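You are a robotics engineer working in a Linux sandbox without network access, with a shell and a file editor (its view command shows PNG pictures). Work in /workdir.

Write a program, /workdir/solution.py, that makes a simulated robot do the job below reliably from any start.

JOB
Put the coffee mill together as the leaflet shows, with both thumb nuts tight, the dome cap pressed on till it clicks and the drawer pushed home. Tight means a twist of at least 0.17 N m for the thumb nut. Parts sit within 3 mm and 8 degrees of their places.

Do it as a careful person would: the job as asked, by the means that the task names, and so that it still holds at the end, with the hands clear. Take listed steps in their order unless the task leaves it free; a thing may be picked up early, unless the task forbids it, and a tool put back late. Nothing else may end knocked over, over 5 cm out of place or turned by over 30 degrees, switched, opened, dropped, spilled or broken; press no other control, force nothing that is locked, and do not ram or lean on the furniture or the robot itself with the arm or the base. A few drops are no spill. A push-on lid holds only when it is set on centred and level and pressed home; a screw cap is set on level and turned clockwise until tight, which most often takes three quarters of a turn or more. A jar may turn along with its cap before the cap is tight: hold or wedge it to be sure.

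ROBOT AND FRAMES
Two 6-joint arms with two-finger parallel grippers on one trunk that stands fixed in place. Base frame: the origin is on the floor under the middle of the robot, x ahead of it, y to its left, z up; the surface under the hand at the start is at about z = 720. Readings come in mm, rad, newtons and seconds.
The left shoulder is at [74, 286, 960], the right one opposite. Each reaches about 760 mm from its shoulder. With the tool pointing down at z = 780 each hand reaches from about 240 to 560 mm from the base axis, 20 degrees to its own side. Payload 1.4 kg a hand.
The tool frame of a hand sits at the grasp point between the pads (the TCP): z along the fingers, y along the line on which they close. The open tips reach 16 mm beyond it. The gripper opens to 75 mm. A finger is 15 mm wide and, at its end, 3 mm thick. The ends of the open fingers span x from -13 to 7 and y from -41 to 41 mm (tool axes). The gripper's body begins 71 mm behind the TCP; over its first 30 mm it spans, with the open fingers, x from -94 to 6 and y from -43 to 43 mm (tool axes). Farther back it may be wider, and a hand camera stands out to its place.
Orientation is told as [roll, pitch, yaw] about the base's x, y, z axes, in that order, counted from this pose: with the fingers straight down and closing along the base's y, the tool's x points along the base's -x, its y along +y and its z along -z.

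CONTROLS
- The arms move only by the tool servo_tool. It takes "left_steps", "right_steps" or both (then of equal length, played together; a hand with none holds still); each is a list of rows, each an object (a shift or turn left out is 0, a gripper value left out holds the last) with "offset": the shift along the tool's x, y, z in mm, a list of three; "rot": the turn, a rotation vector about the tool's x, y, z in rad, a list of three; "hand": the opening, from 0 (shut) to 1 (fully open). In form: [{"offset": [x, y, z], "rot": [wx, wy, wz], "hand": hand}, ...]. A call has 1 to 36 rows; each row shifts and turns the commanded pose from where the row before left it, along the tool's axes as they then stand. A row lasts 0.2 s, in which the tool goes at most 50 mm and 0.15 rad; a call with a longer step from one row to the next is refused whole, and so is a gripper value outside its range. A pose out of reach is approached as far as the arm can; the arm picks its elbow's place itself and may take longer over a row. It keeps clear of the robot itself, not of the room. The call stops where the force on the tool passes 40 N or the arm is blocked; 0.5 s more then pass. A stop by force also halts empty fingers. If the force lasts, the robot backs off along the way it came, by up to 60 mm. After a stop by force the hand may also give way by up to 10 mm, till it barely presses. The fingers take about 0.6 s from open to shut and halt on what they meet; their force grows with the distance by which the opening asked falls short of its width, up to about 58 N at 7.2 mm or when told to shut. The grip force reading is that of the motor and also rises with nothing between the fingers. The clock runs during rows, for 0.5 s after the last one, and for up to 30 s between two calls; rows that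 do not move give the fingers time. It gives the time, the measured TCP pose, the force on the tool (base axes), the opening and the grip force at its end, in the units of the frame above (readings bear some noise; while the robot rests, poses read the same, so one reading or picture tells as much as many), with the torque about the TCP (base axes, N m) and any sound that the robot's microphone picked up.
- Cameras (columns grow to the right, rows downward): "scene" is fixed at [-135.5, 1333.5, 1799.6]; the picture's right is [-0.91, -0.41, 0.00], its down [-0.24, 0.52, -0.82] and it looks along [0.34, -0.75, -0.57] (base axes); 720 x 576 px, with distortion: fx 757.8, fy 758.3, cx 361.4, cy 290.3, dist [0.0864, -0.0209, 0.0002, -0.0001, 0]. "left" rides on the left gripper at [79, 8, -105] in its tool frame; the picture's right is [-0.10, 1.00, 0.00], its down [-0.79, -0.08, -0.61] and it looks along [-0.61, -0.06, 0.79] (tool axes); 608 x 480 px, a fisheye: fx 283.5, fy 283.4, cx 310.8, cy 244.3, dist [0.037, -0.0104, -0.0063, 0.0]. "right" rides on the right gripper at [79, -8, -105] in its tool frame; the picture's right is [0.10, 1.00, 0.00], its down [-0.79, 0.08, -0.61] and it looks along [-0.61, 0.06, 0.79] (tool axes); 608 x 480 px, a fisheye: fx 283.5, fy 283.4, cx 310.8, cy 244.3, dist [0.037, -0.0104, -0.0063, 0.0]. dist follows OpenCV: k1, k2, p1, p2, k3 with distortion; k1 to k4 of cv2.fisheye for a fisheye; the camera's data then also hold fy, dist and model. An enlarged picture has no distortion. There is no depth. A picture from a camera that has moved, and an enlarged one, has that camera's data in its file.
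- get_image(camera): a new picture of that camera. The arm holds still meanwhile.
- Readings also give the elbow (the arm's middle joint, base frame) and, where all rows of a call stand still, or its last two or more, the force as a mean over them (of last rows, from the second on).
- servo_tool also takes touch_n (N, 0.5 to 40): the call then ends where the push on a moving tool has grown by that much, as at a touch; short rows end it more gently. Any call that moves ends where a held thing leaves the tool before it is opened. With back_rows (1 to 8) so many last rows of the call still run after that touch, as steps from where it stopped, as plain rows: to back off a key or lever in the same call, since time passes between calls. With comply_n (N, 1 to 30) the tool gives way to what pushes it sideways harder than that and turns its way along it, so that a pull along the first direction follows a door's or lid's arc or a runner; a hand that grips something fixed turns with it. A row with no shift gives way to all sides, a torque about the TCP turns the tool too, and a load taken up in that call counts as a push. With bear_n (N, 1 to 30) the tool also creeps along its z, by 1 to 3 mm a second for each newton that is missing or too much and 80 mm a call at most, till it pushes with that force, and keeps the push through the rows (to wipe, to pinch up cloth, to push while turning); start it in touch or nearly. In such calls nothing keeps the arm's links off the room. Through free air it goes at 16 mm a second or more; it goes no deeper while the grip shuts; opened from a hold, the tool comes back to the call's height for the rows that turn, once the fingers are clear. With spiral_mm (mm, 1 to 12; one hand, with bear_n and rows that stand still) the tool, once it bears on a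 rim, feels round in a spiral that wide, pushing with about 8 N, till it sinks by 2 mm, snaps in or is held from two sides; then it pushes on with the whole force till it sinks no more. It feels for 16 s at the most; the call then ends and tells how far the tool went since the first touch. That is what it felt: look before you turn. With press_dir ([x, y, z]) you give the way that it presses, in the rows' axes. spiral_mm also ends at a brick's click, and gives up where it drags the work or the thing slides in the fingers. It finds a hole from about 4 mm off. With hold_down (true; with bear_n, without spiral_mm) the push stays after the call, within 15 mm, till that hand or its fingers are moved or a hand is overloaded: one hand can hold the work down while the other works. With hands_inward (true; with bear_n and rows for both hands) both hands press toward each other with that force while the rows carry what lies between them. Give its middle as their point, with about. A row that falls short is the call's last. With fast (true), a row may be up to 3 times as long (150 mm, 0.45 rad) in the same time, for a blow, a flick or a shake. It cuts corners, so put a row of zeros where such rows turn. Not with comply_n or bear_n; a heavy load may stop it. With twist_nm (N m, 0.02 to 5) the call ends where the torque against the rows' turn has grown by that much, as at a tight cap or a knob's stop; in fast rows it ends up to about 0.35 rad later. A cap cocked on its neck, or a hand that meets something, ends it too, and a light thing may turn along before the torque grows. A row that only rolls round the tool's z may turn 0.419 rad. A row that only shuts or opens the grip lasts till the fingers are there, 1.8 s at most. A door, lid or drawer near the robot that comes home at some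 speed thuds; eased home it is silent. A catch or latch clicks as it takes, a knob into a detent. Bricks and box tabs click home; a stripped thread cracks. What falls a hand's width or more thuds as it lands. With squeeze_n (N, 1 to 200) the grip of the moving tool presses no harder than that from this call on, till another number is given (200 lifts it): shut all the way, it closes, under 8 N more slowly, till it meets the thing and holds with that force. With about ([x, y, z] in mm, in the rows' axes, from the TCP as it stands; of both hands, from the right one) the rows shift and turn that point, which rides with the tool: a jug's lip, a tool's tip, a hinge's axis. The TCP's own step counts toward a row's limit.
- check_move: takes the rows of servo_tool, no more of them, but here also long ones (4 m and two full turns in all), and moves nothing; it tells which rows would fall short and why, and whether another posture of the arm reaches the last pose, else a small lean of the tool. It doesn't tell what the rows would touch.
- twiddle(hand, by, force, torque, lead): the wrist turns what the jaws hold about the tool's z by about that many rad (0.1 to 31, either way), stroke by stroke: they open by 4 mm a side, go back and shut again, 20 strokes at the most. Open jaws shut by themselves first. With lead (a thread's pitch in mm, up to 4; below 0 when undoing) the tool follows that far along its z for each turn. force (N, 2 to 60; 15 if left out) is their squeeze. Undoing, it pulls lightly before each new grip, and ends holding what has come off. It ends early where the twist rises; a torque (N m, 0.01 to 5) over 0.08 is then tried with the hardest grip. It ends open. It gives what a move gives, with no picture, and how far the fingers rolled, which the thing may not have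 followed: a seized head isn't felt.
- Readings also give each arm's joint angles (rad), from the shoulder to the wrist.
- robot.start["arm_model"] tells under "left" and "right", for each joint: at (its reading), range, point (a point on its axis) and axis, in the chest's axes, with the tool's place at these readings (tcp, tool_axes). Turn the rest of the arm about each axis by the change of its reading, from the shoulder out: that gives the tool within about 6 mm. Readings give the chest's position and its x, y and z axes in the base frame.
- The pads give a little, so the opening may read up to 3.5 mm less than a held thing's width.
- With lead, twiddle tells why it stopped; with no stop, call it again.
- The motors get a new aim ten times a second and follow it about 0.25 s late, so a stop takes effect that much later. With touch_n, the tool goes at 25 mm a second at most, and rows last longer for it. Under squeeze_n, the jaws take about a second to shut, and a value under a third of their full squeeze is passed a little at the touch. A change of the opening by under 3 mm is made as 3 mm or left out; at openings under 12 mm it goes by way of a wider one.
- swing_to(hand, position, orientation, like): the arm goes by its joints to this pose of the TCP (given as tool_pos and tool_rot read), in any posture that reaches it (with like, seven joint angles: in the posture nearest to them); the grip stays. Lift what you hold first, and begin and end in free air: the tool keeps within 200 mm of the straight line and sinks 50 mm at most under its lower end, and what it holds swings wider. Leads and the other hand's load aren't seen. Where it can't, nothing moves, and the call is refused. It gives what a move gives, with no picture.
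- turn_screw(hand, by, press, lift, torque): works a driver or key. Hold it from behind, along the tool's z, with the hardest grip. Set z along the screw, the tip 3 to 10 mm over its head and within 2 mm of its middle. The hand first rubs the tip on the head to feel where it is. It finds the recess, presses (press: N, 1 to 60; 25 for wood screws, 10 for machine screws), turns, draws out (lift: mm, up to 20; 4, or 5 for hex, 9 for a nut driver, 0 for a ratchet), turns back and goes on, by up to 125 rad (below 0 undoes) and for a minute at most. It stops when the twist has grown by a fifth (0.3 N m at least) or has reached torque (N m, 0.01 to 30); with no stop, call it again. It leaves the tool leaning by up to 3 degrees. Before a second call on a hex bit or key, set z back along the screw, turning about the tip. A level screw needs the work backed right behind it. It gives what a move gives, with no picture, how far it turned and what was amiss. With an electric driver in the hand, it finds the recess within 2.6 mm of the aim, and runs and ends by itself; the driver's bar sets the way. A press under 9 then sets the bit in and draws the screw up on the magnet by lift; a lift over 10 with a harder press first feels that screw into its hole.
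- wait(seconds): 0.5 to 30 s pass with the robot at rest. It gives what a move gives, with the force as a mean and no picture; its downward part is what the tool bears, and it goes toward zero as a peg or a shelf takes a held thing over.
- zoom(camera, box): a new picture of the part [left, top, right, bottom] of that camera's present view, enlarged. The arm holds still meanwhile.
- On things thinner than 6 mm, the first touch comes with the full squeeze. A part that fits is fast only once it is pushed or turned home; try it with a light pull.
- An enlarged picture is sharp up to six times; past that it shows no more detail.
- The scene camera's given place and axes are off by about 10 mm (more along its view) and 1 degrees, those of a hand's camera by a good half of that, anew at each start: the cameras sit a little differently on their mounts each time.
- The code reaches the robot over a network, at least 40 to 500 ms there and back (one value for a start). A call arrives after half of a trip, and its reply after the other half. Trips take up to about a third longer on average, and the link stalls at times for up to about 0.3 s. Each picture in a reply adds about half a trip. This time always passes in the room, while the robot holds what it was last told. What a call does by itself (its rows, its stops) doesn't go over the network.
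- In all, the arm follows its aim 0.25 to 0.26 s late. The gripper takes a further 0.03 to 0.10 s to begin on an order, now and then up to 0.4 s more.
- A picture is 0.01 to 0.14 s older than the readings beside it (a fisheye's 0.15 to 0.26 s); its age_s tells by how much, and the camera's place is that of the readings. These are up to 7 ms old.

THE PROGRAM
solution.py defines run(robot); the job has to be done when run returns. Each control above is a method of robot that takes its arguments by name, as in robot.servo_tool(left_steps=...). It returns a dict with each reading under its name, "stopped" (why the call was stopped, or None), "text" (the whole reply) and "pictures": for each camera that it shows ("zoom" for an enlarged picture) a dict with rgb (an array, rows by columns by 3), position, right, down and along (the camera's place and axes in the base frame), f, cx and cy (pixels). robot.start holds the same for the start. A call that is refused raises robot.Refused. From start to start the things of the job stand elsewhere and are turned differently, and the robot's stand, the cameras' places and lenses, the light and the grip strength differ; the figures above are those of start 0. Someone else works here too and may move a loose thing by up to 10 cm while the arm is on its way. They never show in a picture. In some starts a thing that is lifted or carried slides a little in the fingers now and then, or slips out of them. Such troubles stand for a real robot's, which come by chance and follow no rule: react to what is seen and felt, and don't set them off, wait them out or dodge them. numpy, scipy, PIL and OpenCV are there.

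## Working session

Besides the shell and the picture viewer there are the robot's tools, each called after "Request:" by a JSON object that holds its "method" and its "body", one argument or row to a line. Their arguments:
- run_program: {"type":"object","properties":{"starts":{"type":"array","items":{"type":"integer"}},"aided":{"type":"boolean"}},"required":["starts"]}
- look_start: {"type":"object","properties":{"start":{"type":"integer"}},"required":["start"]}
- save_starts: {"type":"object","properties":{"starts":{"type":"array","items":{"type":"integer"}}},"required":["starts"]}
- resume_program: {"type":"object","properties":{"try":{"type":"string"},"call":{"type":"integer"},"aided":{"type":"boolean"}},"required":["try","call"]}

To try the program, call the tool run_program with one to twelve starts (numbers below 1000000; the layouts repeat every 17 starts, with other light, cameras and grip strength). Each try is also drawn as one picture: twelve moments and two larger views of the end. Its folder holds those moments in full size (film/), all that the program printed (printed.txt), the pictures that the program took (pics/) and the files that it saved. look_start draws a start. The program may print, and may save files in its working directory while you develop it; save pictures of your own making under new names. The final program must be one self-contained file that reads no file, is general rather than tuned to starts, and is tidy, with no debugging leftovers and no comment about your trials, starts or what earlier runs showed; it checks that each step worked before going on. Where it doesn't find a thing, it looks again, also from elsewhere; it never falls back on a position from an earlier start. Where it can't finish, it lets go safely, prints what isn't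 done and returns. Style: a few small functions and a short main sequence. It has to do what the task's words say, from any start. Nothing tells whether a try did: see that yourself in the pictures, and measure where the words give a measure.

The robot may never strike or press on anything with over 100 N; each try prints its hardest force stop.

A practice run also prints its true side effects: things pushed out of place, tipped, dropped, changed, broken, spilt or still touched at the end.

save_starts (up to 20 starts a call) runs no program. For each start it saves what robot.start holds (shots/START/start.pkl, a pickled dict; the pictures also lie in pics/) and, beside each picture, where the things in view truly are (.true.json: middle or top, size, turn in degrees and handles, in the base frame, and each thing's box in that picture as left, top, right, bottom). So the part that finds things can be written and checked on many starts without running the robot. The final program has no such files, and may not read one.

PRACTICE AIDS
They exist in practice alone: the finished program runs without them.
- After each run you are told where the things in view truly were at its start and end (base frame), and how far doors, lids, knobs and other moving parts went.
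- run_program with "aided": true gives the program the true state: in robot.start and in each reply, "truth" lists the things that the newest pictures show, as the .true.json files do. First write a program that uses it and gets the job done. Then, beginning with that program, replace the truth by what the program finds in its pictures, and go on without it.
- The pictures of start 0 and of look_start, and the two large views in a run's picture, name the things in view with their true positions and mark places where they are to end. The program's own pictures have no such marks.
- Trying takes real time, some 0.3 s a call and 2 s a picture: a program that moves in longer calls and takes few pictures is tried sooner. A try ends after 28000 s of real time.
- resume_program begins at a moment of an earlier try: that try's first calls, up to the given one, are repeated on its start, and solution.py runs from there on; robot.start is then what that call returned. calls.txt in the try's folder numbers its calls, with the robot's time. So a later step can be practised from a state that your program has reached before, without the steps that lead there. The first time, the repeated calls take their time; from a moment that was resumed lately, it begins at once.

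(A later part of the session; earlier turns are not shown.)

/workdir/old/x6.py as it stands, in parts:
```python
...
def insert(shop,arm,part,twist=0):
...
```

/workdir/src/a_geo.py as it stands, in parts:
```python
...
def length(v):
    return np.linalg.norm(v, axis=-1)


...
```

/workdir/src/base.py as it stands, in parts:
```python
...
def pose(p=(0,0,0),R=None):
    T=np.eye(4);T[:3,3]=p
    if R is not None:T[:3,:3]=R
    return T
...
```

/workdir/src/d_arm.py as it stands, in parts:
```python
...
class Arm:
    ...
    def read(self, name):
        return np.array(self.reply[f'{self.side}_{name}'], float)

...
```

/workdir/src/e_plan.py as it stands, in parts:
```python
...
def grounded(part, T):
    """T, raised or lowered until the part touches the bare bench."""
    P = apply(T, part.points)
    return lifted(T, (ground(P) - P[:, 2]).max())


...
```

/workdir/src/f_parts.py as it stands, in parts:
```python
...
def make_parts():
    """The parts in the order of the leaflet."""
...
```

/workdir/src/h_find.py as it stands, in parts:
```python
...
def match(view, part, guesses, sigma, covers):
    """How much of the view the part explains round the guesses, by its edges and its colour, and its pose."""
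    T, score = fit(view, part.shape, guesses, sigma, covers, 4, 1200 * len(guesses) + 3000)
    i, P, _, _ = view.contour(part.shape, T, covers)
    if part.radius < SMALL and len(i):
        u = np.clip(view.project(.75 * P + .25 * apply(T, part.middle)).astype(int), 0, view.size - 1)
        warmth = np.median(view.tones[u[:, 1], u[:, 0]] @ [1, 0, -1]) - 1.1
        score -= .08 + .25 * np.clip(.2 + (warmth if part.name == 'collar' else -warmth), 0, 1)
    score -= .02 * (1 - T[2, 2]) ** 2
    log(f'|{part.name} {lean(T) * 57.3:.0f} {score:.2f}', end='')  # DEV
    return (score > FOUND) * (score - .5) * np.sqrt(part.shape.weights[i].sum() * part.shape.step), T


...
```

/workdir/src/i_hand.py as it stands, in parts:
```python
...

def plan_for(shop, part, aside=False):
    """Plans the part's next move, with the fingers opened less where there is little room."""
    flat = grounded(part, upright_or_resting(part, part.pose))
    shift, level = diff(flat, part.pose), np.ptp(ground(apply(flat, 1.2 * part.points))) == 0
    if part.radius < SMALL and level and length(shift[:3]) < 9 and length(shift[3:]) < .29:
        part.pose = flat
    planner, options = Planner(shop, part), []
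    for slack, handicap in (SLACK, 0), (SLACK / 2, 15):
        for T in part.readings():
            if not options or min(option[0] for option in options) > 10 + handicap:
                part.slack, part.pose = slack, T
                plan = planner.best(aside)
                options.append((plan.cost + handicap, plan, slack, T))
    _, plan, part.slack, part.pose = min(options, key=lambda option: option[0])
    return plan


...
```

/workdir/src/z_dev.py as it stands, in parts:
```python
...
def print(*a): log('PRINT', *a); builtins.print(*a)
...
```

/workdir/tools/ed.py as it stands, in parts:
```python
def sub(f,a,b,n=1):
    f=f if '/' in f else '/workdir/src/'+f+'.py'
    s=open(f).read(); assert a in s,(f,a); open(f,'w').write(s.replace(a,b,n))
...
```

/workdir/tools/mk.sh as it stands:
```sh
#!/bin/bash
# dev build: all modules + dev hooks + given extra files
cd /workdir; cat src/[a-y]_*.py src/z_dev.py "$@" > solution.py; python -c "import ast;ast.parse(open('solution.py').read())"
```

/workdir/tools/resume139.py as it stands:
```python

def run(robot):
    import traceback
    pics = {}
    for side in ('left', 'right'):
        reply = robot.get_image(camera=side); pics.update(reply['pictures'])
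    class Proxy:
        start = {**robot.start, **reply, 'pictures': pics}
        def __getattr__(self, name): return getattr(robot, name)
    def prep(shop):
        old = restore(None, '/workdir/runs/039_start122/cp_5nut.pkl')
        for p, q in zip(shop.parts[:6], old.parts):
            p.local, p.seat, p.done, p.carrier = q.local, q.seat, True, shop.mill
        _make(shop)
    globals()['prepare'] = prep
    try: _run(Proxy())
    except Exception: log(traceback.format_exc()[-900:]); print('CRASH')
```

```bash
cd /workdir; cat src/j_steps.py src/k_job.py
```

```text
# ---------------------------------------------------------------- putting parts in from above

SEARCHES = (3, 2), (3, 1), (4.5, 2), (4.5, 1.3), (6, 2)


def tool_for(shop, arm, height):
    """The tool pose that has the held part at that height over its seat."""
    part = shop.held(arm)
    return part.goal(shop, height) @ inv(part.local)


def line_up(shop, arm, target, within=.9):
    """Looks and corrects till the tool is at target(), which depends on what is seen. Gives whether it is near."""
    for k in range(4):
        shop.see_mill(arm)
        error = diff(arm.pose(), target())
        log('   line up', error * DEG)  # DEV
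        if length(error[:2]) < within and abs(error[2]) < 3 and length(error[3:]) < .025 or k == 3:
            return length(error[:2]) < 3 and error[2] > -8
        arm.settle(target(), .7 * within, height=2.5)


def feel_round(shop, arm, width, force):
    """Presses lightly and rubs the part to and fro along the arm, while it sweeps across, till it sinks."""
    part = shop.held(arm)
    height, centre, rows = part.miss(shop)[2], part.pose[:3, 3], np.arange(1, 73)
    T, along = tool_for(shop, arm, height), unit((centre - arm.errors[6:9]) * [1, 1, 0])
    rub = np.outer(np.sin(rows * np.pi / 3) * (10 - 3 * force), along)
    sweep = np.outer(np.interp(rows, [0, 18, 54, 72], [0, width, -width, 0]), np.cross(Z, along))
    poses = pose(rub + sweep) @ turned(T, part.twist * np.sin(rows * np.pi / 6), centre)
    arm.force = (part.weight - force) * Z
    arm.go(T)
    for some in np.split(poses, 4):
        arm.go(*some)
        if part.miss(shop)[2] < height - 4:
            break
    arm.go(*(pose(shift * along) @ T for shift in (2, 0, -1.5, 0, 1, 0)))
    arm.trim(LEVEL)


def descend(shop, arm, goal):
    """Lowers the held part step by step toward the height goal over its seat. Gives whether it got there."""
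    part = shop.held(arm)
    arm.force = part.weight * Z
    aim = start = height = part.miss(shop)[2]
    while height > goal + (1 if goal <= part.entry else 3):
        if height - aim > 7 + part.weight / 2:
            return False
        aim = max(aim - (4 if start - height < 12 else 9), min(aim - 3, goal))
        arm.go(tool_for(shop, arm, aim), step=2.5)
        log('   sink', part.miss(shop) * DEG, arm.read('wrist_force'))  # DEV
        if part.miss(shop)[2] < height - 1.5:
            arm.trim(LEVEL)
        height = part.miss(shop)[2]
    return True


def sink(shop, arm, goal):
    """Works the held part down to the height goal over its seat. Gives whether it got there."""
    part, searches = shop.held(arm), list(SEARCHES)
    while not descend(shop, arm, goal):
        first = len(searches) == len(SEARCHES)
        if not first or part.miss(shop)[2] < goal + 4:
            shop.see_mill(arm)
            shop.see_held(arm)
        log('   stuck', part.miss(shop) * DEG)  # DEV
        if part.miss(shop)[2] < goal + (2 if first else part.leeway):
            break
        if not searches:
            return False
        feel_round(shop, arm, *searches.pop(0))
        log('   felt', part.miss(shop) * DEG, arm.read('wrist_force'), 'bias', arm.bias[:3])  # DEV
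    return True


def enter(shop, arm):
    """Lowers the held part from halt to halt into its seat. Gives whether it is seen to be there."""
    part = shop.held(arm)
    for height, goal in zip(part.halts, [*part.halts[1:], part.entry]):
        lined_up = height > 80 or line_up(shop, arm, lambda: tool_for(shop, arm, height))
        if not (lined_up and sink(shop, arm, goal)):
            return False
    shop.see_mill(arm)
    shop.see_held(arm)
    log('   entered', part.miss(shop) * DEG)  # DEV
    return length(part.miss(shop)[:2]) < 4.5


def lower_in(shop, arm):
    """Brings the held part over its seat, lines it up and lowers it in."""
    part = shop.held(arm)
    shop.travel(arm, tool_for(shop, arm, part.halts[0] + 8))
    for _ in range(3):
        shop.see_mill(arm)
        shop.see_held(arm)
        if arm.room(tool_for(shop, arm, part.halts[0])).min() < -.08:
            raise Trouble(f'the {part.name} cannot be brought to its seat as it is held')
        arm.settle(tool_for(shop, arm, part.halts[0]), 1, height=2.5)
        if enter(shop, arm):
            return
        arm.force, arm.bias = part.weight * Z, np.zeros(6)
        arm.go(lifted(arm.pose(), 12), tool_for(shop, arm, part.halts[0] + 12), step=5)
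        arm.resync()
    raise Trouble(f'the {part.name} does not go in')


def press_on(shop, arm, clicks):
    """Presses the held cap straight down in short pushes, each harder than the last, till it clicks."""
    cap = shop.held(arm)
    checkpoint(shop, 'cap_on')  # DEV
    arm.force = -4 * Z
    arm.go(tool_for(shop, arm, 2))
    T = tool_for(shop, arm, 0)
    for force in 14, 20, 26, 32, 38:
        ramp = np.linspace(force, 4, int(np.ceil((force - 4) / 5.5)), endpoint=False)
        forces = np.outer(np.r_[ramp[::-1], ramp, 4], -Z)
        if arm.clicks > clicks or length(cap.miss(shop)[:3]) > 10:
            return
        arm.play([T] * len(forces), forces=forces)
        log('   press', force, cap.miss(shop) * DEG, arm.read('wrist_force'), arm.gap())  # DEV


def aim_crank(shop, crank):
    """Turns the crank by its knob till it points the way that the leaflet shows."""
    def wrong_by():
        return np.clip(heading(inv(shop.mill.pose() @ crank.seat) @ crank.pose), -.7, .7)

    for _ in range(7):
        log('   crank off', wrong_by() * 57.3, 'lean', lean(crank.pose) * 57.3)  # DEV
        if abs(wrong_by()) < .05:
            return
        i = np.flatnonzero((crank.grasps[:, 0, 3] > 50) & np.isfinite(crank.shut_out(crank.pose)))
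        T, terrain = crank.pose @ crank.grasps[i], shop.terrain(crank)
        ends = turned(T, -wrong_by(), crank.pose[:3, 3])
        costs = [crank.flaws[i] + effort(arm, terrain, T, 40, ends) for arm in shop.arms]
        side, k = np.unravel_index(np.argmin(costs), np.shape(costs))
        arm = shop.arms[side]
        reach_for(shop, arm, crank, crank.grasps[i[k]], 40)
        shop.see_mill(arm)
        arm.grip(18)
        arc = turned(arm.pose(), np.linspace(0, -wrong_by(), 6)[1:], crank.pose[:3, 3])
        crank.pose = turned(crank.pose, -wrong_by(), crank.pose[:3, 3])
        arm.go(*arc, step=5)
        arm.settle(arc[-1], 1, 2, height=5)
        arm.grip(40)
        arm.settle(lifted(arm.pose(), 25), 5)
        shop.see_mill(arm)
        if not shop.see(arm, crank):
            raise Moved(crank)
    raise Trouble('the crank does not stay turned')


# ---------------------------------------------------------------- the drawer

DRAWER_WAY = [(-104, 3, .11), (-96, 3, .11), (-90, 3, .11), (-90, -3, .11), (-82, -2, .055),
              (-74, -1, 0), (-66, 0, 0), (-58, 0, 0), (-50, 0, 0)]  # x, y and yaw off its seat


def slide_in(shop, arm):
    """Enters the drawer corner first, straightens it and slides it in as far as the fingers allow."""
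    part = shop.held(arm)

    def target(x, y, z, yaw):
        swing = pose(92 * X) @ spin(Z, yaw) @ spin(Y, np.interp(x, [-80, -65], [.04, .01])) @ pose(-92 * X)
        return shop.mill.pose() @ pose([x, y, z]) @ part.seat @ swing @ inv(part.local)

    shop.travel(arm, target(-116, 0, 25, 0))
    shop.see_mill(arm)
    shop.see_held(arm)
    arm.settle(target(-120, 3, 7, .11), 1.5)
    arm.go(target(-104, 3, 7, .11))
    line_up(shop, arm, lambda: target(-104, 3, 5, .11), 1.2)
    arm.bias[2] = 0
    for x, y, yaw in DRAWER_WAY:
        T = target(x, y, -5, yaw)
        for _ in range(3):
            arm.go(T, step=4)
            if length(diff(T, arm.pose())[:2]) < 1.5:
                break
            arm.trim(LEVEL)
        log('   slide', x, part.miss(shop) * DEG, arm.read('wrist_force'))  # DEV
        if length(diff(T, arm.pose())[:2]) > 6:
            break
    shop.see_mill(arm)
    if not part.is_in(shop):
        arm.relax()
        arm.go(pose([-25, 0, 0]) @ arm.pose(), target(-120, 0, 10, 0), step=5)
        raise Trouble('the drawer does not go in')


def push_home(shop, drawer):
    """Pushes on the drawer's knob with the side of a shut finger, in short steps."""
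    def pusher(arm, out):
        knob = np.array([out - 26.3, 0, 22.8])
        return (shop.mill.pose() @ drawer.seat @ pose(knob) @ spin(Y, -.25) @ tool((0, 0, 0), -arm.sign * np.pi / 2, .3)
                @ pose([5, -5.1 * arm.sign, -2]))

    drawer.note_out(shop, drawer.miss(shop)[0])
    if drawer.miss(shop)[0] > -1.2:
        return
    start, terrain = drawer.miss(shop)[0] - 22, shop.terrain(drawer)
    arm = min(shop.arms, key=lambda a: effort(a, terrain, pusher(a, start)[None], 0, pusher(a, 0)[None])[0])
    shop.travel(arm, pusher(arm, start), 0)
    out, stalls = np.inf, 0
    while stalls < 5:
        shop.see_mill(arm)
        if not shop.see(arm, drawer):
            raise Moved(drawer)
        sagging = drawer.miss(shop)[0] < min(out + 1, -25)
        stalls, out = stalls + (drawer.miss(shop)[0] < out + 1), drawer.miss(shop)[0]
        log('   drawer out', drawer.miss(shop) * DEG, arm.read('wrist_force'))  # DEV
        drawer.note_out(shop, out)
        if out > -1.2:
            break
        if sagging:
            arm.bias = np.zeros(6)
            arm.settle(lifted(pusher(arm, out - 6), -7), 2)
            arm.go(lifted(pusher(arm, out + 6), -7), step=4)
        arm.settle(lifted(pusher(arm, min(out + 20, 3.5)), 2 * sagging), 2, 4)
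        finger = (inv(shop.mill.pose()) @ (arm.pose() - pusher(arm, 0)))[0, 3]
        drawer.note_out(shop, np.clip(finger, out, 0))
    arm.bias = np.zeros(6)
    arm.go(pusher(arm, out - 22))
    if out < -2.5:
        raise Trouble('the drawer sticks')


# ---------------------------------------------------------------- the nuts

NUT_OPEN, NUT_LIGHT, NUT_FIRM, PITCH = 38, 20.5, 16, 1.15
HIGH_TWISTS, PROOF = (.17, .22, .28), 4  # in N m: a stroke earns a point of proof for each twist that it passes


def best_stroke(shop, nut):
    """The arm, the grasp and the first and last heading of a long, easy stroke on the nut."""
    terrain, headings, strokes = shop.terrain(nut), np.radians(np.arange(180, -181, -5)), []
    for arm in shop.arms:
        for tilt in np.radians(np.arange(0, 61, 6)):
            grasp = tool((0, 0, 9), 0., tilt) @ pose(-np.array(pad_spots(tilt, 10)[2]))
            T = shop.mill.pose() @ pose(nut.seat[:3, 3] + 2 * Z) @ spin(Z, headings) @ grasp
            roomy = (arm.room(T) > [.15, .15, .42, .15, .15, .15]).all(1)
            costs = effort(arm, terrain, T, NUT_OPEN, T) + np.where(roomy, 0, 30)
            for steps in range(3, 19):
                worst = np.lib.stride_tricks.sliding_window_view(costs, steps + 1).max(1)
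                k = worst.argmin()
                strokes.append((worst[k] + 130 / steps, arm, grasp, headings[k], headings[k + steps]))
    return min(strokes, key=lambda stroke: stroke[0])[1:]


def stroke(arm, poses, firm, friction):
    """Grips the nut, turns it through the poses, lets go and turns back. Gives the twist met and any early stop."""
    limit, arm.force = .25 if firm else .15, -1.5 * Z
    stopped = arm.play(poses[[0, *range(len(poses))]], NUT_FIRM if firm else NUT_LIGHT, twist_nm=limit)
    twist = friction + limit if 'torque' in (stopped or '') else arm.read('wrist_torque')[2]
    log('   firm' if firm else '   light', 'gap', arm.gap(), 'off', diff(arm.pose(), poses[-1]) * DEG, 'M', twist, 'grip', arm.read('finger_force'))  # DEV
    probe(arm, poses)  # DEV
    if stopped:
        arm.relax()
        arm.grip(NUT_OPEN)
    else:
        arm.force = 0 * Z
        arm.play(poses[[-1, *range(len(poses) - 1, -1, -1 - firm), 0]], NUT_OPEN)
        arm.trim(.5 * EVERY)
    return twist, stopped


def see_nut(shop, arm, nut):
    """Looks how far down its stud the nut has come."""
    shop.see_mill(arm)
    if not (shop.see(arm, nut) and nut.is_in(shop)):
        raise Moved(nut)
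    if nut.miss(shop)[2] < 5.5:
        nut.caught = nut.local


def tighten(shop, nut):
    """Screws the nut down with long, light strokes, then short, firm ones, till several have met a high twist."""
    def at(angles):
        return pose(nut.pose[:3, 3], shop.mill.pose()[:3, :3]) @ spin(Z, angles) @ grasp

    astride, firm, proof, borne, twists = False, False, 0, 0, [.09]
    for _ in range(30):
        if not astride:
            arm, grasp, first, last = best_stroke(shop, nut)
            log('stroke', arm.side, 'tilt', 180 - lean(grasp) * 57.3, first * 57.3, last * 57.3)  # DEV
            shop.travel(arm, lifted(at(first), 18), NUT_OPEN)
            see_nut(shop, arm, nut)
        arm.settle(at(first), 1.5, 3)
        see_nut(shop, arm, nut)
        for _ in range(6):
            astride = arm.settle(at(first), 2.2, 3, height=2.5)
            if not astride:
                log('   astray', diff(arm.pose(), at(first)) * DEG)  # DEV
                break
            firm = firm or proof > 0 or nut.miss(shop)[2] < 2.4
            angle = min(first - last, RNG.uniform(.25, .5) if proof else RNG.uniform(.5, .75) if firm else 2)
            rows, friction = 2 + int(angle / (.08 if firm else .13)), min(.13, np.median(twists))
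            twist, stopped = stroke(arm, at(np.linspace(first, first - angle, rows)), firm, friction)
            if nut.miss(shop)[2] < 3:
                proof += max(np.searchsorted(HIGH_TWISTS, twist - friction), bool(stopped and proof))
                borne = max(borne, twist - friction)
            twists.append(twist)
            astride = not stopped
            if stopped or proof >= PROOF:
                break
            nut.pose = lifted(nut.pose, -np.clip(nut.miss(shop)[2], 0, PITCH * angle / 2 / np.pi))
        if proof >= PROOF:
            break
    arm.settle(lifted(arm.pose(), 25), 5)
    see_nut(shop, arm, nut)
    if proof < PROOF or nut.miss(shop)[2] > 3:
        raise Trouble('the nut is not down')
    print(f'The nut is down and has borne a twist of {borne:.2f} N m.')


# ---------------------------------------------------------------- the job

SIGHTS = [((-200, 200, 190), -.3, .2), ((-150, 130, 120), -1., 0.), ((-170, 20, 100), .3, .1),
          ((-60, 200, 130), -1.2, .3), ((-30, 20, 70), -.5, .7)]
TRIES = 14


def calibrate(shop, arm):
    """Learns how the camera sits on the hand and, from several views of the bench, how the arm errs."""
    camera_known = False
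    for k, (place, yaw, tilt) in enumerate(3 * SIGHTS):
        place = np.multiply(place, [1, arm.sign, 1]) + (k >= len(SIGHTS)) * RNG.uniform([-40, -40, 0], 40)
        with contextlib.suppress(Trouble):
            shop.travel(arm, drawn_in(arm, tool(place, yaw * arm.sign, tilt)))
        camera_known = camera_known or arm.calibrate_camera()
        if camera_known and arm.find_bench() and len(arm.sightings) == len(SIGHTS):
            log(arm.side, k, arm.lens[:3, 3], arm.errors[:6] * 57, arm.errors[6:9], arm.errors[9:] * 57)  # DEV
            return
    raise Lost('the case is nowhere to be seen')


def prepare(shop):
    """Gets to know both arms and finds the parts."""
    for arm in shop.arms:
        calibrate(shop, arm)
    checkpoint(shop, 'cal')  # DEV
    for k, centre in enumerate(LOOKOUTS):
        if k < 3 or len(shop.known()) < len(shop.parts):
            with contextlib.suppress(Trouble):
                scan(shop, centre, 0)
    checkpoint(shop, 'found')  # DEV


def see_slid(shop, arm, part):
    """Looks how far the part has slid and swung in the fingers. If that does not show, it is taken to hang low."""
    guesses = [lifted(arm.pose() @ spin(Y, swing) @ part.local, -drop)
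               for drop in np.arange(0, part.radius, 10) for swing in (0, -.3, .3, -.6, .6)]
    view = arm.look(part.centre(), 2 * part.radius)
    T, score = fit(view, part.shape, guesses, ABOUT, shop.covers(arm, part), 6, 800 * len(guesses))
    log('   slid', score, diff(T, part.pose) * DEG)  # DEV
    part.pose = T if score > SEEN else lifted(part.pose, -part.radius / 2)


def empty_hand(shop, arm):
    """Sets down what the hand still holds, or notes that it is gone."""
    part = shop.held(arm)
    if arm.force.any() or arm.applied[:3].any():
        arm.relax()
    if part is not None and arm.gap() < 1.5:
        part.forget()
    elif part is not None:
        arm.force = part.weight * Z
        if length(part.miss(shop)[:3]) < 115:
            arm.settle(pose(shop.mill.pose()[:3, :3] @ part.way_out()) @ arm.pose(), 6)
        see_slid(shop, arm, part)
        plan = Planner(shop, part).lay_down(arm)
        set_down(shop, arm, plan.place if np.isfinite(plan.cost) else grounded(part, part.pose))
    elif arm.gap() > 1.5 and arm.read('finger_force') > 5:
        arm.grip(arm.gap() + SLACK)


def move(shop, part, plan):
    """Carries the part into the mill, or to the place on the bench that the plan names."""
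    G = part.grasps[plan.grasp]  # DEV
    log('PLAN', part.name, plan.arm.side, 'cost', plan.cost, 'G', G[:3, 3], 'tilt', 180 - lean(G) * 57.3, 'w', part.widths[plan.grasp], 'place', None if plan.place is None else plan.place[:3, 3])  # DEV
    try:
        pick(shop, part, plan)
        if plan.place is not None:
            return set_down(shop, plan.arm, plan.place)
        part.seat = plan.seat
        checkpoint(shop, f'{part.name}_held')  # DEV
        part.put_in(shop, plan.arm)
    except Trouble:
        part.shun(plan.grasp)
        raise
    release(shop, plan.arm, 45 if isinstance(part, Drawer) else 28)
    shop.see_mill(plan.arm)
    if not shop.see(plan.arm, part):
        raise Moved(part)
    log('  miss', part.miss(shop) * DEG)  # DEV
    checkpoint(shop, f'{part.name}_in')  # DEV


def advance(shop, part):
    """Takes the next step that the part needs. Gives whether it is done."""
    for arm in shop.arms:
        empty_hand(shop, arm)
    if shop.mill.lost:
        search_mill(shop, part, RNG.uniform(-.6, .6))
    if part.local is None:
        find(shop, part)
    if part.is_in(shop):
        part.hand_to(shop.mill)
        part.finish(shop)
        return True
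    for other in [*in_the_way(shop, part), part, *neighbours(shop, part)]:
        plan = plan_for(shop, other, aside=other is not part)
        if np.isfinite(plan.cost):
            move(shop, other, plan)
            return False
        log('NO PLAN', other.name, other.pose[:3, 3], lean(other.pose) * 57.3)  # DEV
    raise Moved(part)


def mount(shop, part):
    """Works at the part, taking up whatever goes wrong, till it is seen to be in place. Gives whether it is."""
    for _ in range(TRIES):
        try:
            if advance(shop, part):
                part.done = True
                checkpoint(shop, f'{shop.parts.index(part)}{part.name}')  # DEV
                return True
        except Trouble as trouble:
            print(f'Trying again: {trouble}.')
            if isinstance(trouble, Moved):
                trouble.part.forget()
    return False


def check_over(shop, part):
    """Looks once more at a part that may have shifted since it went in, and sets it right."""
    part.done = False
    for k in range(4):
        try:
            arm = overlook(shop, part.centre()[:2] - [40, 0], k * RNG.uniform(-.2, .2), part.centre()[2] + 110, .5)
            shop.see_mill(arm, wide=k > 0)
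            if not shop.see(arm, part):
                raise Moved(part)
            log('  final', part.name, part.miss(shop) * DEG)  # DEV
            part.finish(shop)
            part.done = True
            return
        except Trouble as trouble:
            print(f'Checking again: {trouble}.')


def withdraw(shop):
    """Lets go of whatever the hands hold, at the second try if need be, and takes them clear."""
    for arm in shop.arms:
        for step in empty_hand, empty_hand, Workshop.park:
            try:
                step(shop, arm)
            except Exception as trouble:
                print(f'While withdrawing: {trouble}.')


def run(robot):
    shop = Workshop(robot)
    try:
        prepare(shop)
        if all(part.done or mount(shop, part) for part in shop.parts):
            for name in 'crank', 'drawer':
                check_over(shop, shop.part(name))
    except Exception as trouble:
        print(f'Stopping: {trouble}.')
    withdraw(shop)
    missing = [part.name for part in shop.parts if not part.done]
    print(f'Not done: {", ".join(missing)}.' if missing else 'The coffee mill is put together.')
```

```bash
cd /workdir; export OMP_NUM_THREADS=1; grep -n "def diff" -A6 src/a_geo.py; cat tools/ed.py; cat src/z_dev.py; sed -n 695,712p runs/040_start139/calls.txt | cut -c1-150; tail -30 runs/041_start139/log.txt | cut -c1-220
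```

```text
88:def diff(T, T0):
89-    """The shift and rotation vector that nudge T0 to T."""
90-    return np.r_[T[:3, 3] - T0[:3, 3], Rotation.from_matrix(T[:3, :3] @ T0[:3, :3].T).as_rotvec()]
91-
92-
93-def lean(T):
94-    return np.arccos(np.clip(T[..., 2, 2], -1, 1))
def sub(f,a,b,n=1):
    f=f if '/' in f else '/workdir/src/'+f+'.py'
    s=open(f).read(); assert a in s,(f,a); open(f,'w').write(s.replace(a,b,n))
def between_(f,a,b,new):
    """replace from the start of a up to (not including) b"""
    f=f if '/' in f else '/workdir/src/'+f+'.py'
    s=open(f).read(); i=s.index(a); j=len(s) if b is None else s.index(b,i+1); open(f,'w').write(s[:i]+new+s[j:])


# ================================================================ DEV ONLY
import pickle, time, os, builtins
np.set_printoptions(precision=1, suppress=True, linewidth=170)
DEG = np.array([1, 1, 1, 57.3, 57.3, 57.3])
DEV = dict(calls=0, n=0, truth={}, pics=0)
_logf = open('log.txt', 'w')
def log(*a, **k):
    builtins.print(*[round(float(x), 2) if isinstance(x, (float, np.floating)) else x for x in a], **k, file=_logf, flush=True)
_call = Arm.call
def call(self, name, **k):
    r = _call(self, name, **k); DEV['calls'] += 1; DEV['t'] = r.get('t', DEV.get('t')); DEV['pics'] += name in ('get_image', 'zoom')
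    if DEV['t'] > 4500: raise RuntimeError('dev cutoff')
    for t in r.get('truth', []):
        if 'yaw' in t: DEV['truth'].setdefault(t['name'], []).append(t)
    if name not in ('get_image', 'zoom') and (r['stopped'] or 'heard' in r['text']):
        txt = ' | '.join(l for l in r['text'].split('\n') if l and not l.startswith(('left_', 'right_', 'chest', 't:', 'truth', 'stops so')) and 'joints allow' not in l and 'allow a turn' not in l)
        log(f"   #{DEV['calls']} {self.side} {name} F{self.read('wrist_force')} M{np.round(self.read('wrist_torque'),2).tolist()} gap {self.gap()} :: {txt[:200]}")
    return r
Arm.call = call
def draw(view, items, others=()):
    im = np.ascontiguousarray(view.rgb.copy())
    for shape, T in items:
        for u in view.contour(shape, T, others)[2]:
            cv2.circle(im, tuple(np.round(u * 16).astype(int)), 14, (0, 255, 0), -1, cv2.LINE_AA, 4)
    return im
def slim(view):
    return dict(png=cv2.imencode('.png', view.rgb)[1], place=view.place, f=view.focus, cx=view.centre[0], cy=view.centre[1], dist=view.fisheye, model='fisheye' if view.fisheye is not None else None)
def note(view, shape, T, others, tag, score, before, shop=None):
    DEV['n'] += 1; n = DEV['n']
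    cv2.imwrite(f"d{n:03d}_{tag}.jpg", draw(view, [(shape, T)], others)[..., ::-1])
    if DEV.get('keep', True) and (tag != 'mill' or score < .65):
        pickle.dump(dict(tag=tag, view=slim(view), T=T, before=before, others=[([g.astype(np.float32) for g in s.solids], P) for s, P in others if length(P[:3, 3] - T[:3, 3]) < 170]), open(f"o{n:03d}_{tag}.pkl", 'wb'))
    if shop is None: log(f' d{n} {tag} {score:.2f}', diff(T, before) * DEG)
    else:
        C = inv(shop.mill.pose()) @ T
        log(f' d{n} {tag} {score:.2f} at', C[:3, 3], f'lean {lean(T)*57.3:.0f} yaw {heading(C)*57.3:.0f} moved', diff(T, before) * DEG)
def checkpoint(shop, name):
    car = lambda c: None if c is None else 'mill' if c is shop.mill else shop.arms.index(c)
    d = dict(mill={k: v for k, v in shop.mill.__dict__.items() if k != 'shape'}, shop={k: v for k, v in shop.__dict__.items() if k not in ('arms', 'parts', 'mill')},
             arms=[{k: ({a: b for a, b in v.items() if a != 'pictures'} if k == 'reply' else v) for k, v in a.__dict__.items() if k not in ('robot', 'fisheye')} for a in shop.arms],
             parts=[dict(local=p.local, seat=p.seat, evidence=p.evidence, last_seen=p.last_seen, width=p.width, clicked=getattr(p, 'clicked', 0), done=p.done, slack=p.slack, carrier=car(p.carrier)) for p in shop.parts], lens=[slim(a.fisheye) for a in shop.arms])
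    pickle.dump((d, DEV['calls']), open(f'cp_{name}.pkl', 'wb')); log('CHECKPOINT', name, DEV['calls'], 'pics', DEV['pics'], 't', DEV.get('t'), 'cpu', time.process_time())
def restore(robot, path):
    d, DEV['calls'] = pickle.load(open(path, 'rb'))
    class Fake: start = pickle.load(open('/workdir/shots/0/start.pkl', 'rb'))
    shop = Workshop(Fake); shop.__dict__.update(d['shop']); shop.mill.__dict__.update(d['mill'])
    for a, v, l in zip(shop.arms, d['arms'], d['lens']):
        a.__dict__.update(v); a.robot = robot; a.fisheye = View(dict(l, rgb=cv2.imdecode(l['png'], 1)), l['place'])
        if robot: old = a.raw(); a.reply.update(robot.start); log('restore', a.side, diff(a.raw(), old) * DEG)
    for p, v in zip(shop.parts, d['parts']):
        p.__dict__.update(v); c = v['carrier']; p.carrier = None if c is None else shop.mill if c == 'mill' else shop.arms[c]
    return shop
_run, _make, RESUME = run, prepare, None
def print(*a): log('PRINT', *a); builtins.print(*a)
def prepare(shop):
    if RESUME: shop.__dict__.update(restore(DEV['robot'], RESUME).__dict__)
    else: _make(shop)
def run(robot):
    DEV['robot'] = robot
    if RESUME:
        class robot: start = pickle.load(open('/workdir/shots/0/start.pkl', 'rb'))
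    import traceback; t0 = time.time()
    try: (main if 'main' in globals() else _run)(robot)
    except Exception: log(traceback.format_exc()[-900:]); print('CRASH', traceback.format_exc().strip().split('\n')[-1])
    pickle.dump(DEV['truth'], open('truth.pkl', 'wb'))
    log('END wall', time.time() - t0, 'calls', DEV['calls'], 'pics', DEV['pics'], 't', DEV.get('t'), 'cpu', time.process_time())
def note_scan(shop, arm, view, m):
    DEV['n'] += 1; n = DEV['n']; im = view.rgb.copy(); im[m] = (255, 0, 255)
    for *c, r in blobs(view, m):
        u = view.project(np.c_[np.array(c) + r * np.c_[np.cos(circle(24)), np.sin(circle(24))], np.full(24, -75)]); cv2.polylines(im, [u.astype(np.int32)], True, (0, 255, 0))
    cv2.imwrite(f'd{n:03d}_scan.jpg', im[..., ::-1]); log(f' d{n} scan', arm.side, arm.pose()[:3, 3], 't', DEV.get('t'), 'cpu', time.process_time())
    pickle.dump(dict(view=slim(view), hand=arm.pose()), open(f's{n:03d}_scan.pkl', 'wb'))
def note_found(shop, arm, view, spot, radius, best):
    DEV['n'] += 1; n = DEV['n']; ev, part, T = best; err = ''
    cv2.imwrite(f'd{n:03d}_spot.jpg', draw(view, [(part.shape, T)] if part else [], shop.covers(arm, part))[..., ::-1])
    pickle.dump(dict(view=slim(view), hand=arm.pose(), spot=spot, radius=radius, known=[(k, p.pose) for k, p in enumerate(shop.parts) if p.local is not None and p is not part], found=part and part.name, T=T), open(f's{n:03d}_spot.pkl', 'wb'))
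    tr = DEV['truth']
    if part and 'coffee mill case' in tr:
        case = np.array([*tr['coffee mill case'][0]['centre'][:2], 805.]); c = apply(T, part.middle)
        t = min(((np.array(t['centre']) - case, t['tilt'], nm) for nm, l in tr.items() for t in l[-8:] if nm.split()[-1] == part.name), key=lambda e: length(e[0] - c), default=None)
        if t: err = f'ERR {length(t[0] - c):.0f} lean {lean(T) * 57.3:.0f} true {t[1]:.0f}'
    log(f'\n d{n} spot', spot[:2], f'r {radius:.0f} ->', part and part.name, err, 'cpu', time.process_time())

def probe(arm, poses):
    off = diff(arm.pose(), poses[-1]); q = joints(pose(-arm.foot) @ arm.raw())
    log('     dq', np.degrees(q - joints(pose(-arm.foot) @ arm.aim)), 'q', np.degrees(q), 'rd', np.degrees(arm.read('joint angles')), 'bias', arm.bias * DEG, 'F', arm.read('wrist_force'))
    if length(off[:3]) > 12 and DEV.setdefault('probes', 0) < 6:
        DEV['probes'] += 1; view = arm.look(); log('     PROBE off', diff(arm.pose(), poses[-1]) * DEG, 'gap', arm.gap(), 'F', arm.read('wrist_force'), 'M', np.round(arm.read('wrist_torque'), 2).tolist())
        DEV['n'] += 1; cv2.imwrite(f"d{DEV['n']:03d}_probe.jpg", draw(view, [(Shape(CASE, 3), np.eye(4))])[..., ::-1])
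695 1014.2 s servo_tool
696 1015.3 s wait
697 1015.4 s zoom
698 1016.6 s servo_tool
699 1018.6 s servo_tool
700 1019.7 s wait
701 1019.8 s zoom
702 1022.5 s servo_tool
703 1023.4 s swing_to
704 1025.5 s servo_tool
705 1026.6 s wait
706 1026.7 s get_image
707 1027.1 s zoom
708 1029.2 s zoom
709 1060.0 s swing_to
710 1061.4 s servo_tool
711 1062.5 s wait
712 1062.6 s get_image
 d35 spot [ -61.6 -235. ] r 16 -> nut  cpu 552.63
|crank 5 0.40|crank 62 0.63|crank 62 0.56|crank 141 0.42|collar 4 0.20|collar 67 0.48|nut 4 -0.02|nut 117 0.43|nut 178 -0.13|cap 2 0.17|cap 88 0.19|cap 174 0.16
 d36 spot [ -21. -470.] r 6 -> None  cpu 555.02
NO PLAN nut [ -58.1 -233.5  -84.4] 0.15
PRINT Trying again: the nut is not where it was.
   creep [0. 0. 0.]
 d37 scan right [-108.2 -238.5  124.5] t 1531.5 cpu 604.09
|crank 7 0.27|crank 83 0.21|crank 85 0.22|crank 170 0.18|collar 20 -0.04|collar 101 -0.02|cap 6 0.40|cap 93 0.39|cap 164 0.34|nut 0 0.76|nut 71 0.42|nut 179 0.67
 d38 spot [ -61.7 -233. ] r 17 -> nut  cpu 606.62
|crank 5 0.40|crank 64 0.57|crank 63 0.50|crank 151 0.39|collar 7 0.18|collar 65 0.56|nut 7 -0.02|nut 87 0.17|nut 159 0.10|cap 7 0.01|cap 91 0.19|cap 169 0.10
 d39 spot [ -19.  -467.4] r 5 -> None  cpu 609.02
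NO PLAN nut [ -58.3 -233.3  -84.1] 0.4
PRINT Trying again: the nut is not where it was.
   creep [0. 0. 0.]
 d40 scan right [-107.9 -238.5  124.7] t 1568.0 cpu 656.95
|crank 5 0.25|crank 81 0.18|crank 89 0.25|crank 172 0.17|collar 17 0.00|collar 100 0.00|cap 8 0.40|cap 92 0.38|cap 164 0.33|nut 0 0.77|nut 72 0.40|nut 179 0.68
 d41 spot [ -61.8 -234. ] r 16 -> nut  cpu 659.07
|crank 14 0.40|crank 63 0.62|crank 64 0.56|crank 150 0.40|collar 2 0.17|collar 65 0.46|nut 7 0.02|nut 80 0.05|nut 172 -0.13|cap 2 0.09|cap 90 0.23|cap 177 0.09
 d42 spot [ -20.7 -468. ] r 6 -> None  cpu 661.27
NO PLAN nut [ -58.4 -232.9  -84.2] 0.46
PRINT Trying again: the nut is not where it was.
   creep [0. 0. 0.]
 d43 scan right [-107.8 -238.5  124.8] t 1604.0 cpu 708.27
|crank 7 0.26|crank 82 0.16|crank 86 0.26|crank 177 0.17|collar 16 0.00|collar 104 -0.03|cap 9 0.41|cap 96 0.39|cap 164 0.40|nut 0 0.78|nut 71 0.42|nut 179 0.69
 d44 spot [ -62.  -233.5] r 17 -> nut  cpu 710.46
|crank 17 0.41|crank 62 0.60|crank 63 0.58|crank 150 0.40|collar 7 0.18|collar 66 0.49|nut 6 -0.04|nut 115 0.39|nut 171 -0.13|cap 9 0.05|cap 86 0.18|cap 160 -0.05
 d45 spot [ -20. -468.] r 6 -> None  cpu 712.92
NO PLAN nut [ -58.4 -232.7  -84.3] 0.27
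PRINT Trying again: the nut is not where it was.
PRINT Not done: nut, collar, crank, cap.
```

```bash
cd /workdir; export OMP_NUM_THREADS=1; cat tools/lib.py; cat > /tmp/sunk.py <<'E'
import sys,glob,pickle
exec(open('/workdir/tools/lib.py').read())
P={p.name:p for p in make_parts()}
R={}
for f in sorted(glob.glob('/workdir/runs/03[789]_*/s*_spot.pkl')+glob.glob('/workdir/runs/041_*/s*_spot.pkl')):
    d=pickle.load(open(f,'rb'))
    if d['found']:
        p=P[d['found']]; T=d['T']
        R.setdefault((p.name, '041' in f),[]).append(round((grounded(p,T)-T)[2,3],1))
for k,v in R.items(): print(k,len(v),np.percentile(v,[0,5,50,95,100]))
E
python /tmp/sunk.py
```

```text
import glob,json,pickle,sys,os,time
for f in sorted(glob.glob('/workdir/src/[a-y]_*.py')): exec(open(f).read())
_cwd=os.getcwd();os.chdir('/tmp');exec(open('/workdir/src/z_dev.py').read());os.chdir(_cwd)
log=print=builtins.print
def note(*a,**k): pass
np.set_printoptions(precision=2,suppress=True,linewidth=170)
DEG=np.array([1,1,1,57.3,57.3,57.3])
def load_pic(png):
    d=json.load(open(png[:-4]+'.json'));d['rgb']=cv2.imread(png)[...,::-1].copy();return d
def unslim(d): return View(dict(d,rgb=cv2.imdecode(d['png'],1)),d['place'])
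def draw(view, items, others=(),gamma=1):
    im = (255*(view.rgb/255.)**gamma).astype(np.uint8).copy()
    for shape, T in items:
        for u in view.contour(shape, T, others)[2]:
            cv2.circle(im, tuple(np.round(u * 16).astype(int)), 12, (0, 255, 0), -1, cv2.LINE_AA, 4)
    return im
def sheet(ims,out,cols,w,flip=True):
    ims=[cv2.resize(i[::-1,::-1] if flip else i,(w,int(w*i.shape[0]/i.shape[1])),interpolation=cv2.INTER_AREA if w<i.shape[1] else cv2.INTER_CUBIC) for i in ims]
    h=max(i.shape[0] for i in ims);S=np.zeros((h*-(-len(ims)//cols),w*cols,3),np.uint8)
    for k,i in enumerate(ims): S[k//cols*h:k//cols*h+i.shape[0],k%cols*w:k%cols*w+w]=i
    cv2.imwrite(out,S[...,::-1])
('crank', False) 38 [-2.8  -1.61 -0.4   1.76  3.1 ]
('burr', False) 37 [0.1  0.36 1.5  2.84 3.2 ]
('spindle', False) 46 [-3.3  -1.77 -0.7   0.6   1.6 ]
('collar', False) 38 [-7.3  -6.03 -4.2   2.49  5.1 ]
('cap', False) 37 [3.   3.8  5.5  7.64 8.2 ]
('nut', False) 74 [-1.5  -0.63  1.7   6.87 10.6 ]
('bush', False) 39 [-1.1  -0.31  3.3   5.71 10.5 ]
('hopper', False) 41 [-1.1 -0.6  0.4  1.4  3.1]
('drawer', False) 39 [-1.5   0.17  2.1   3.34  5.6 ]
('crank', True) 1 [1.8 1.8 1.8 1.8 1.8]
('collar', True) 1 [-2.8 -2.8 -2.8 -2.8 -2.8]
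('nut', True) 14 [ 9.7  10.48 11.1  11.4  11.4 ]
('cap', True) 1 [6.5 6.5 6.5 6.5 6.5]
```

```bash
cd /workdir; cat > /tmp/sc.py <<'E'
import glob,re,numpy as np
rows=[]
for f in sorted(glob.glob('/workdir/runs/03[6789]_*/log.txt')):
    L=open(f).read().split('\n')
    for k,l in enumerate(L):
        m=re.findall(r'\|(\w+) (\d+) (-?[\d.]+)',l)
        if not m: continue
        m=[(a,int(b),float(c)) for a,b,c in m]
        inv=[c+.08 for a,b,c in m if a=='nut' and b>150]
        if not inv: continue
        best=max(m,key=lambda e:e[2])
        rows.append((best,max(inv),f[14:26],k, L[k+1][:70] if 'spot' in L[k+1] else 'near'))
from collections import defaultdict
D=defaultdict(list)
for b,i,f,k,n in rows: D[(b[0] if b[2]>.68 else 'none', n=='near')].append((b[2]-i if b[2]>.68 else .68-i,b[2],f,k))
for key,v in sorted(D.items()):
    v.sort(); print(key,len(v),'margin',[(round(a,2),b) for a,b,_,_ in v[:4]],'min score',min(b for _,b,_,_ in v))
E
python /tmp/sc.py
```

```text
('burr', False) 34 margin [(0.29, 0.9), (0.47, 0.81), (0.5, 0.87), (0.5, 0.89)] min score 0.72
('bush', False) 34 margin [(0.08, 0.76), (0.37, 0.71), (0.4, 0.71), (0.41, 0.8)] min score 0.71
('bush', True) 41 margin [(0.53, 0.78), (0.53, 0.8), (0.53, 0.83), (0.53, 0.86)] min score 0.78
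('cap', False) 48 margin [(0.43, 0.83), (0.46, 0.82), (0.46, 0.82), (0.46, 0.86)] min score 0.7
('cap', True) 6 margin [(0.56, 0.82), (0.57, 0.85), (0.62, 0.82), (0.65, 0.81)] min score 0.81
('collar', False) 31 margin [(0.21, 0.86), (0.43, 0.86), (0.47, 0.71), (0.54, 0.89)] min score 0.71
('collar', True) 3 margin [(0.77, 0.73), (0.8, 0.76), (0.86, 0.76)] min score 0.73
('crank', False) 32 margin [(0.24, 0.78), (0.29, 0.82), (0.29, 0.84), (0.31, 0.82)] min score 0.74
('drawer', False) 38 margin [(0.31, 0.75), (0.32, 0.72), (0.32, 0.76), (0.33, 0.76)] min score 0.69
('hopper', False) 41 margin [(0.44, 0.91), (0.46, 0.9), (0.53, 0.92), (0.57, 0.85)] min score 0.83
('none', False) 35 margin [(0.28, 0.6), (0.29, 0.61), (0.31, 0.63), (0.33, 0.58)] min score 0.42
('none', True) 8 margin [(0.27, 0.66), (0.28, 0.64), (0.45, 0.58), (0.53, 0.47)] min score -0.03
('nut', False) 74 margin [(0.03, 0.84), (0.28, 0.91), (0.29, 0.89), (0.29, 0.9)] min score 0.81
('nut', True) 57 margin [(0.2, 0.7), (0.22, 0.71), (0.25, 0.72), (0.26, 0.71)] min score 0.69
('spindle', False) 35 margin [(0.27, 0.79), (0.33, 0.89), (0.35, 0.92), (0.36, 0.91)] min score 0.75
```

```bash
cd /workdir; python - <<'E'
import sys; sys.path.insert(0,'tools')
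from ed import *
sub('h_find','''    """How much of the view the part explains round the guesses, by its edges and its colour, and its pose."""
''','''    """How much of the view the part explains round the guesses, by its edges and its colour, and its pose.

    Lying upside down counts against a part, except for a nut, which then looks much like an upright one.
    """
''')
sub('h_find',"    score -= .02 * (1 - T[2, 2]) ** 2\n","    score -= (1 - T[2, 2]) ** 2 * (-.008 if isinstance(part, Nut) else .02)\n")
sub('i_hand' if 'def plan_for' in open('src/i_hand.py').read() else 'g_work',"level and length(shift[:3]) < 9 and","level and shift[2] > -9 and")
E
grep -n "shift\[2\] > -9" src/*.py; tools/mk.sh tools/resume139.py
```

```text
src/i_hand.py:135:    if part.radius < SMALL and level and shift[2] > -9 and length(shift[3:]) < .29:
```

Request:
{"method": "resume_program", "body": {
  "try": "040_start139",
  "call": 705
}}

```text
start 139: the program ran to its end; ended at 1982 s after 577 calls; force stops 0; side effects: none; picture: runs/042_start139/film.png
truly, at the start (base frame, mm): brass bush middle [441.0, -89.0, 737.0], turned -54.0 degrees; ring burr middle [570.0, -383.0, 742.0], turned -18.0 degrees; burr spindle middle [550.0, -149.0, 777.0], turned -99.0 degrees; bean hopper middle [515.0, 148.0, 758.0], turned -90.0 degrees; notched collar middle [460.0, -446.0, 724.0], turned -7.0 degrees; mill crank middle [422.0, -237.0, 732.0], turned -87.0 degrees; grounds drawer middle [467.0, 376.0, 749.0], turned 155.0 degrees; thumb nut middle [500.0, -271.0, 739.0], turned 4.0 degrees; thumb nut middle [386.0, -191.0, 727.0], turned -59.0 degrees; dome cap middle [479.0, -198.0, 740.0], turned 102.0 degrees; mill board middle [550.0, -15.0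, 726.0], turned -90.0 degrees; coffee mill case middle [585.0, -15.0, 777.0], turned -90.0 degrees
truly, at the end (base frame, mm): ring burr middle [587.0, -15.0, 802.0], turned 90.0 degrees; burr spindle middle [587.0, -15.0, 843.0], turned -3.0 degrees; bean hopper middle [587.0, -15.0, 832.0], turned -90.0 degrees; notched collar middle [587.0, -15.0, 864.0], turned -31.0 degrees; mill crank middle [585.0, -54.0, 881.0], turned -93.0 degrees; grounds drawer middle [568.0, -16.0, 762.0], turned -89.0 degrees; thumb nut middle [533.0, 39.0, 816.0], turned 113.0 degrees; thumb nut middle [642.0, -69.0, 816.0], turned -16.0 degrees; dome cap middle [586.0, -16.0, 889.0], turned 178.0 degrees; teal gym shorts middle [659.0, -524.0, 754.0], its own corners (two of the hem, then the upper outer ends) [[613.0, -514.0, 721.0], [622.0, -643.0, 721.0], [726.0, -643.0, 725.0], [752.0, -494.0, 722.0]], the middle of its top edge [679.0, -600.0, 721.0], 18% lying open
The nut is down and has borne a twist of 0.68 N m.
The coffee mill is put together.
```

```bash
cd /workdir; grep -E "PLAN|PRINT|^\|" runs/042_start139/log.txt | cut -c1-200 | head -30; ls runs/042_start139/*nut*.jpg | head -30 | xargs -n1 basename | tr '\n' ' '
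```

```text
|nut 15 0.50|nut 119 0.46|nut 165 0.46|collar 30 0.25|collar 121 0.57|crank 14 0.51|crank 74 0.82|crank 62 0.43|crank 173 0.49|cap 35 0.18|cap 119 0.19|cap 175 0.28
|crank 18 0.28|crank 72 0.55|crank 72 0.26|crank 147 0.21|nut 40 0.21|nut 90 0.09|nut 167 0.11|collar 1 0.79|collar 99 0.55|cap 44 0.18|cap 65 0.23|cap 141 0.06
|crank 8 0.27|crank 81 -0.01|crank 81 0.48|crank 167 0.11|collar 13 0.21|collar 77 0.06|nut 1 0.80|nut 88 0.65|nut 180 0.82|cap 2 0.52|cap 85 0.49|cap 173 0.40
|crank 9 0.45|crank 75 0.45|crank 82 0.17|crank 153 0.28|nut 6 0.31|nut 83 0.38|nut 177 0.39|collar 16 0.11|collar 89 0.42|cap 8 0.84|cap 76 0.66|cap 172 0.60
PLAN nut right cost 14.89 G [-5.4  5.4 -3. ] tilt 132.0 w 25 place [ -71.5 -248.   -58.8]
|collar 3 -0.04|collar 90 0.09|cap 6 0.44|cap 86 0.38|cap 177 0.28|nut 0 0.61|nut 91 0.27|nut 180 0.81
PLAN nut right cost 3.14 G [-7.9  4.6 12.7] tilt 53.99 w 25 place None
|collar 4 0.20|collar 88 0.35|cap 3 0.50|cap 90 0.64|cap 174 0.36|nut 9 0.29|nut 89 0.87|nut 178 0.32
PRINT The nut is down and has borne a twist of 0.68 N m.
PLAN collar right cost 3.91 G [-3.3 -5.7 17.7] tilt 41.99 w 33 place None
|cap 8 0.12|cap 77 0.08|cap 172 -0.11|collar 0 0.76|collar 72 0.17
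PLAN crank right cost 16.25 G [ 0.   5.4 22.6] tilt 35.99 w 18 place [-174.2 -216.7  -84. ]
PLAN crank right cost 10.71 G [-0.  -7.6 22. ] tilt 47.99 w 18 place None
PLAN cap right cost 5.4 G [-3.3  5.7 19.7] tilt 41.99 w 16 place None
|cap 1 0.85|cap 95 0.55|cap 164 0.38
PRINT The coffee mill is put together.
d008_nut.jpg d009_nut.jpg d010_nut.jpg d011_nut.jpg d012_nut.jpg d013_nut.jpg d014_nut.jpg d015_nut.jpg d016_nut.jpg d018_nut.jpg d022_nut.jpg d024_nut.jpg d026_nut.jpg d028_nut.jpg d030_nut.jpg d032_nut.jpg d034_nut.jpg d036_nut.jpg d038_nut.jpg d040_nut.jpg d042_nut.jpg d044_nut.jpg 
```

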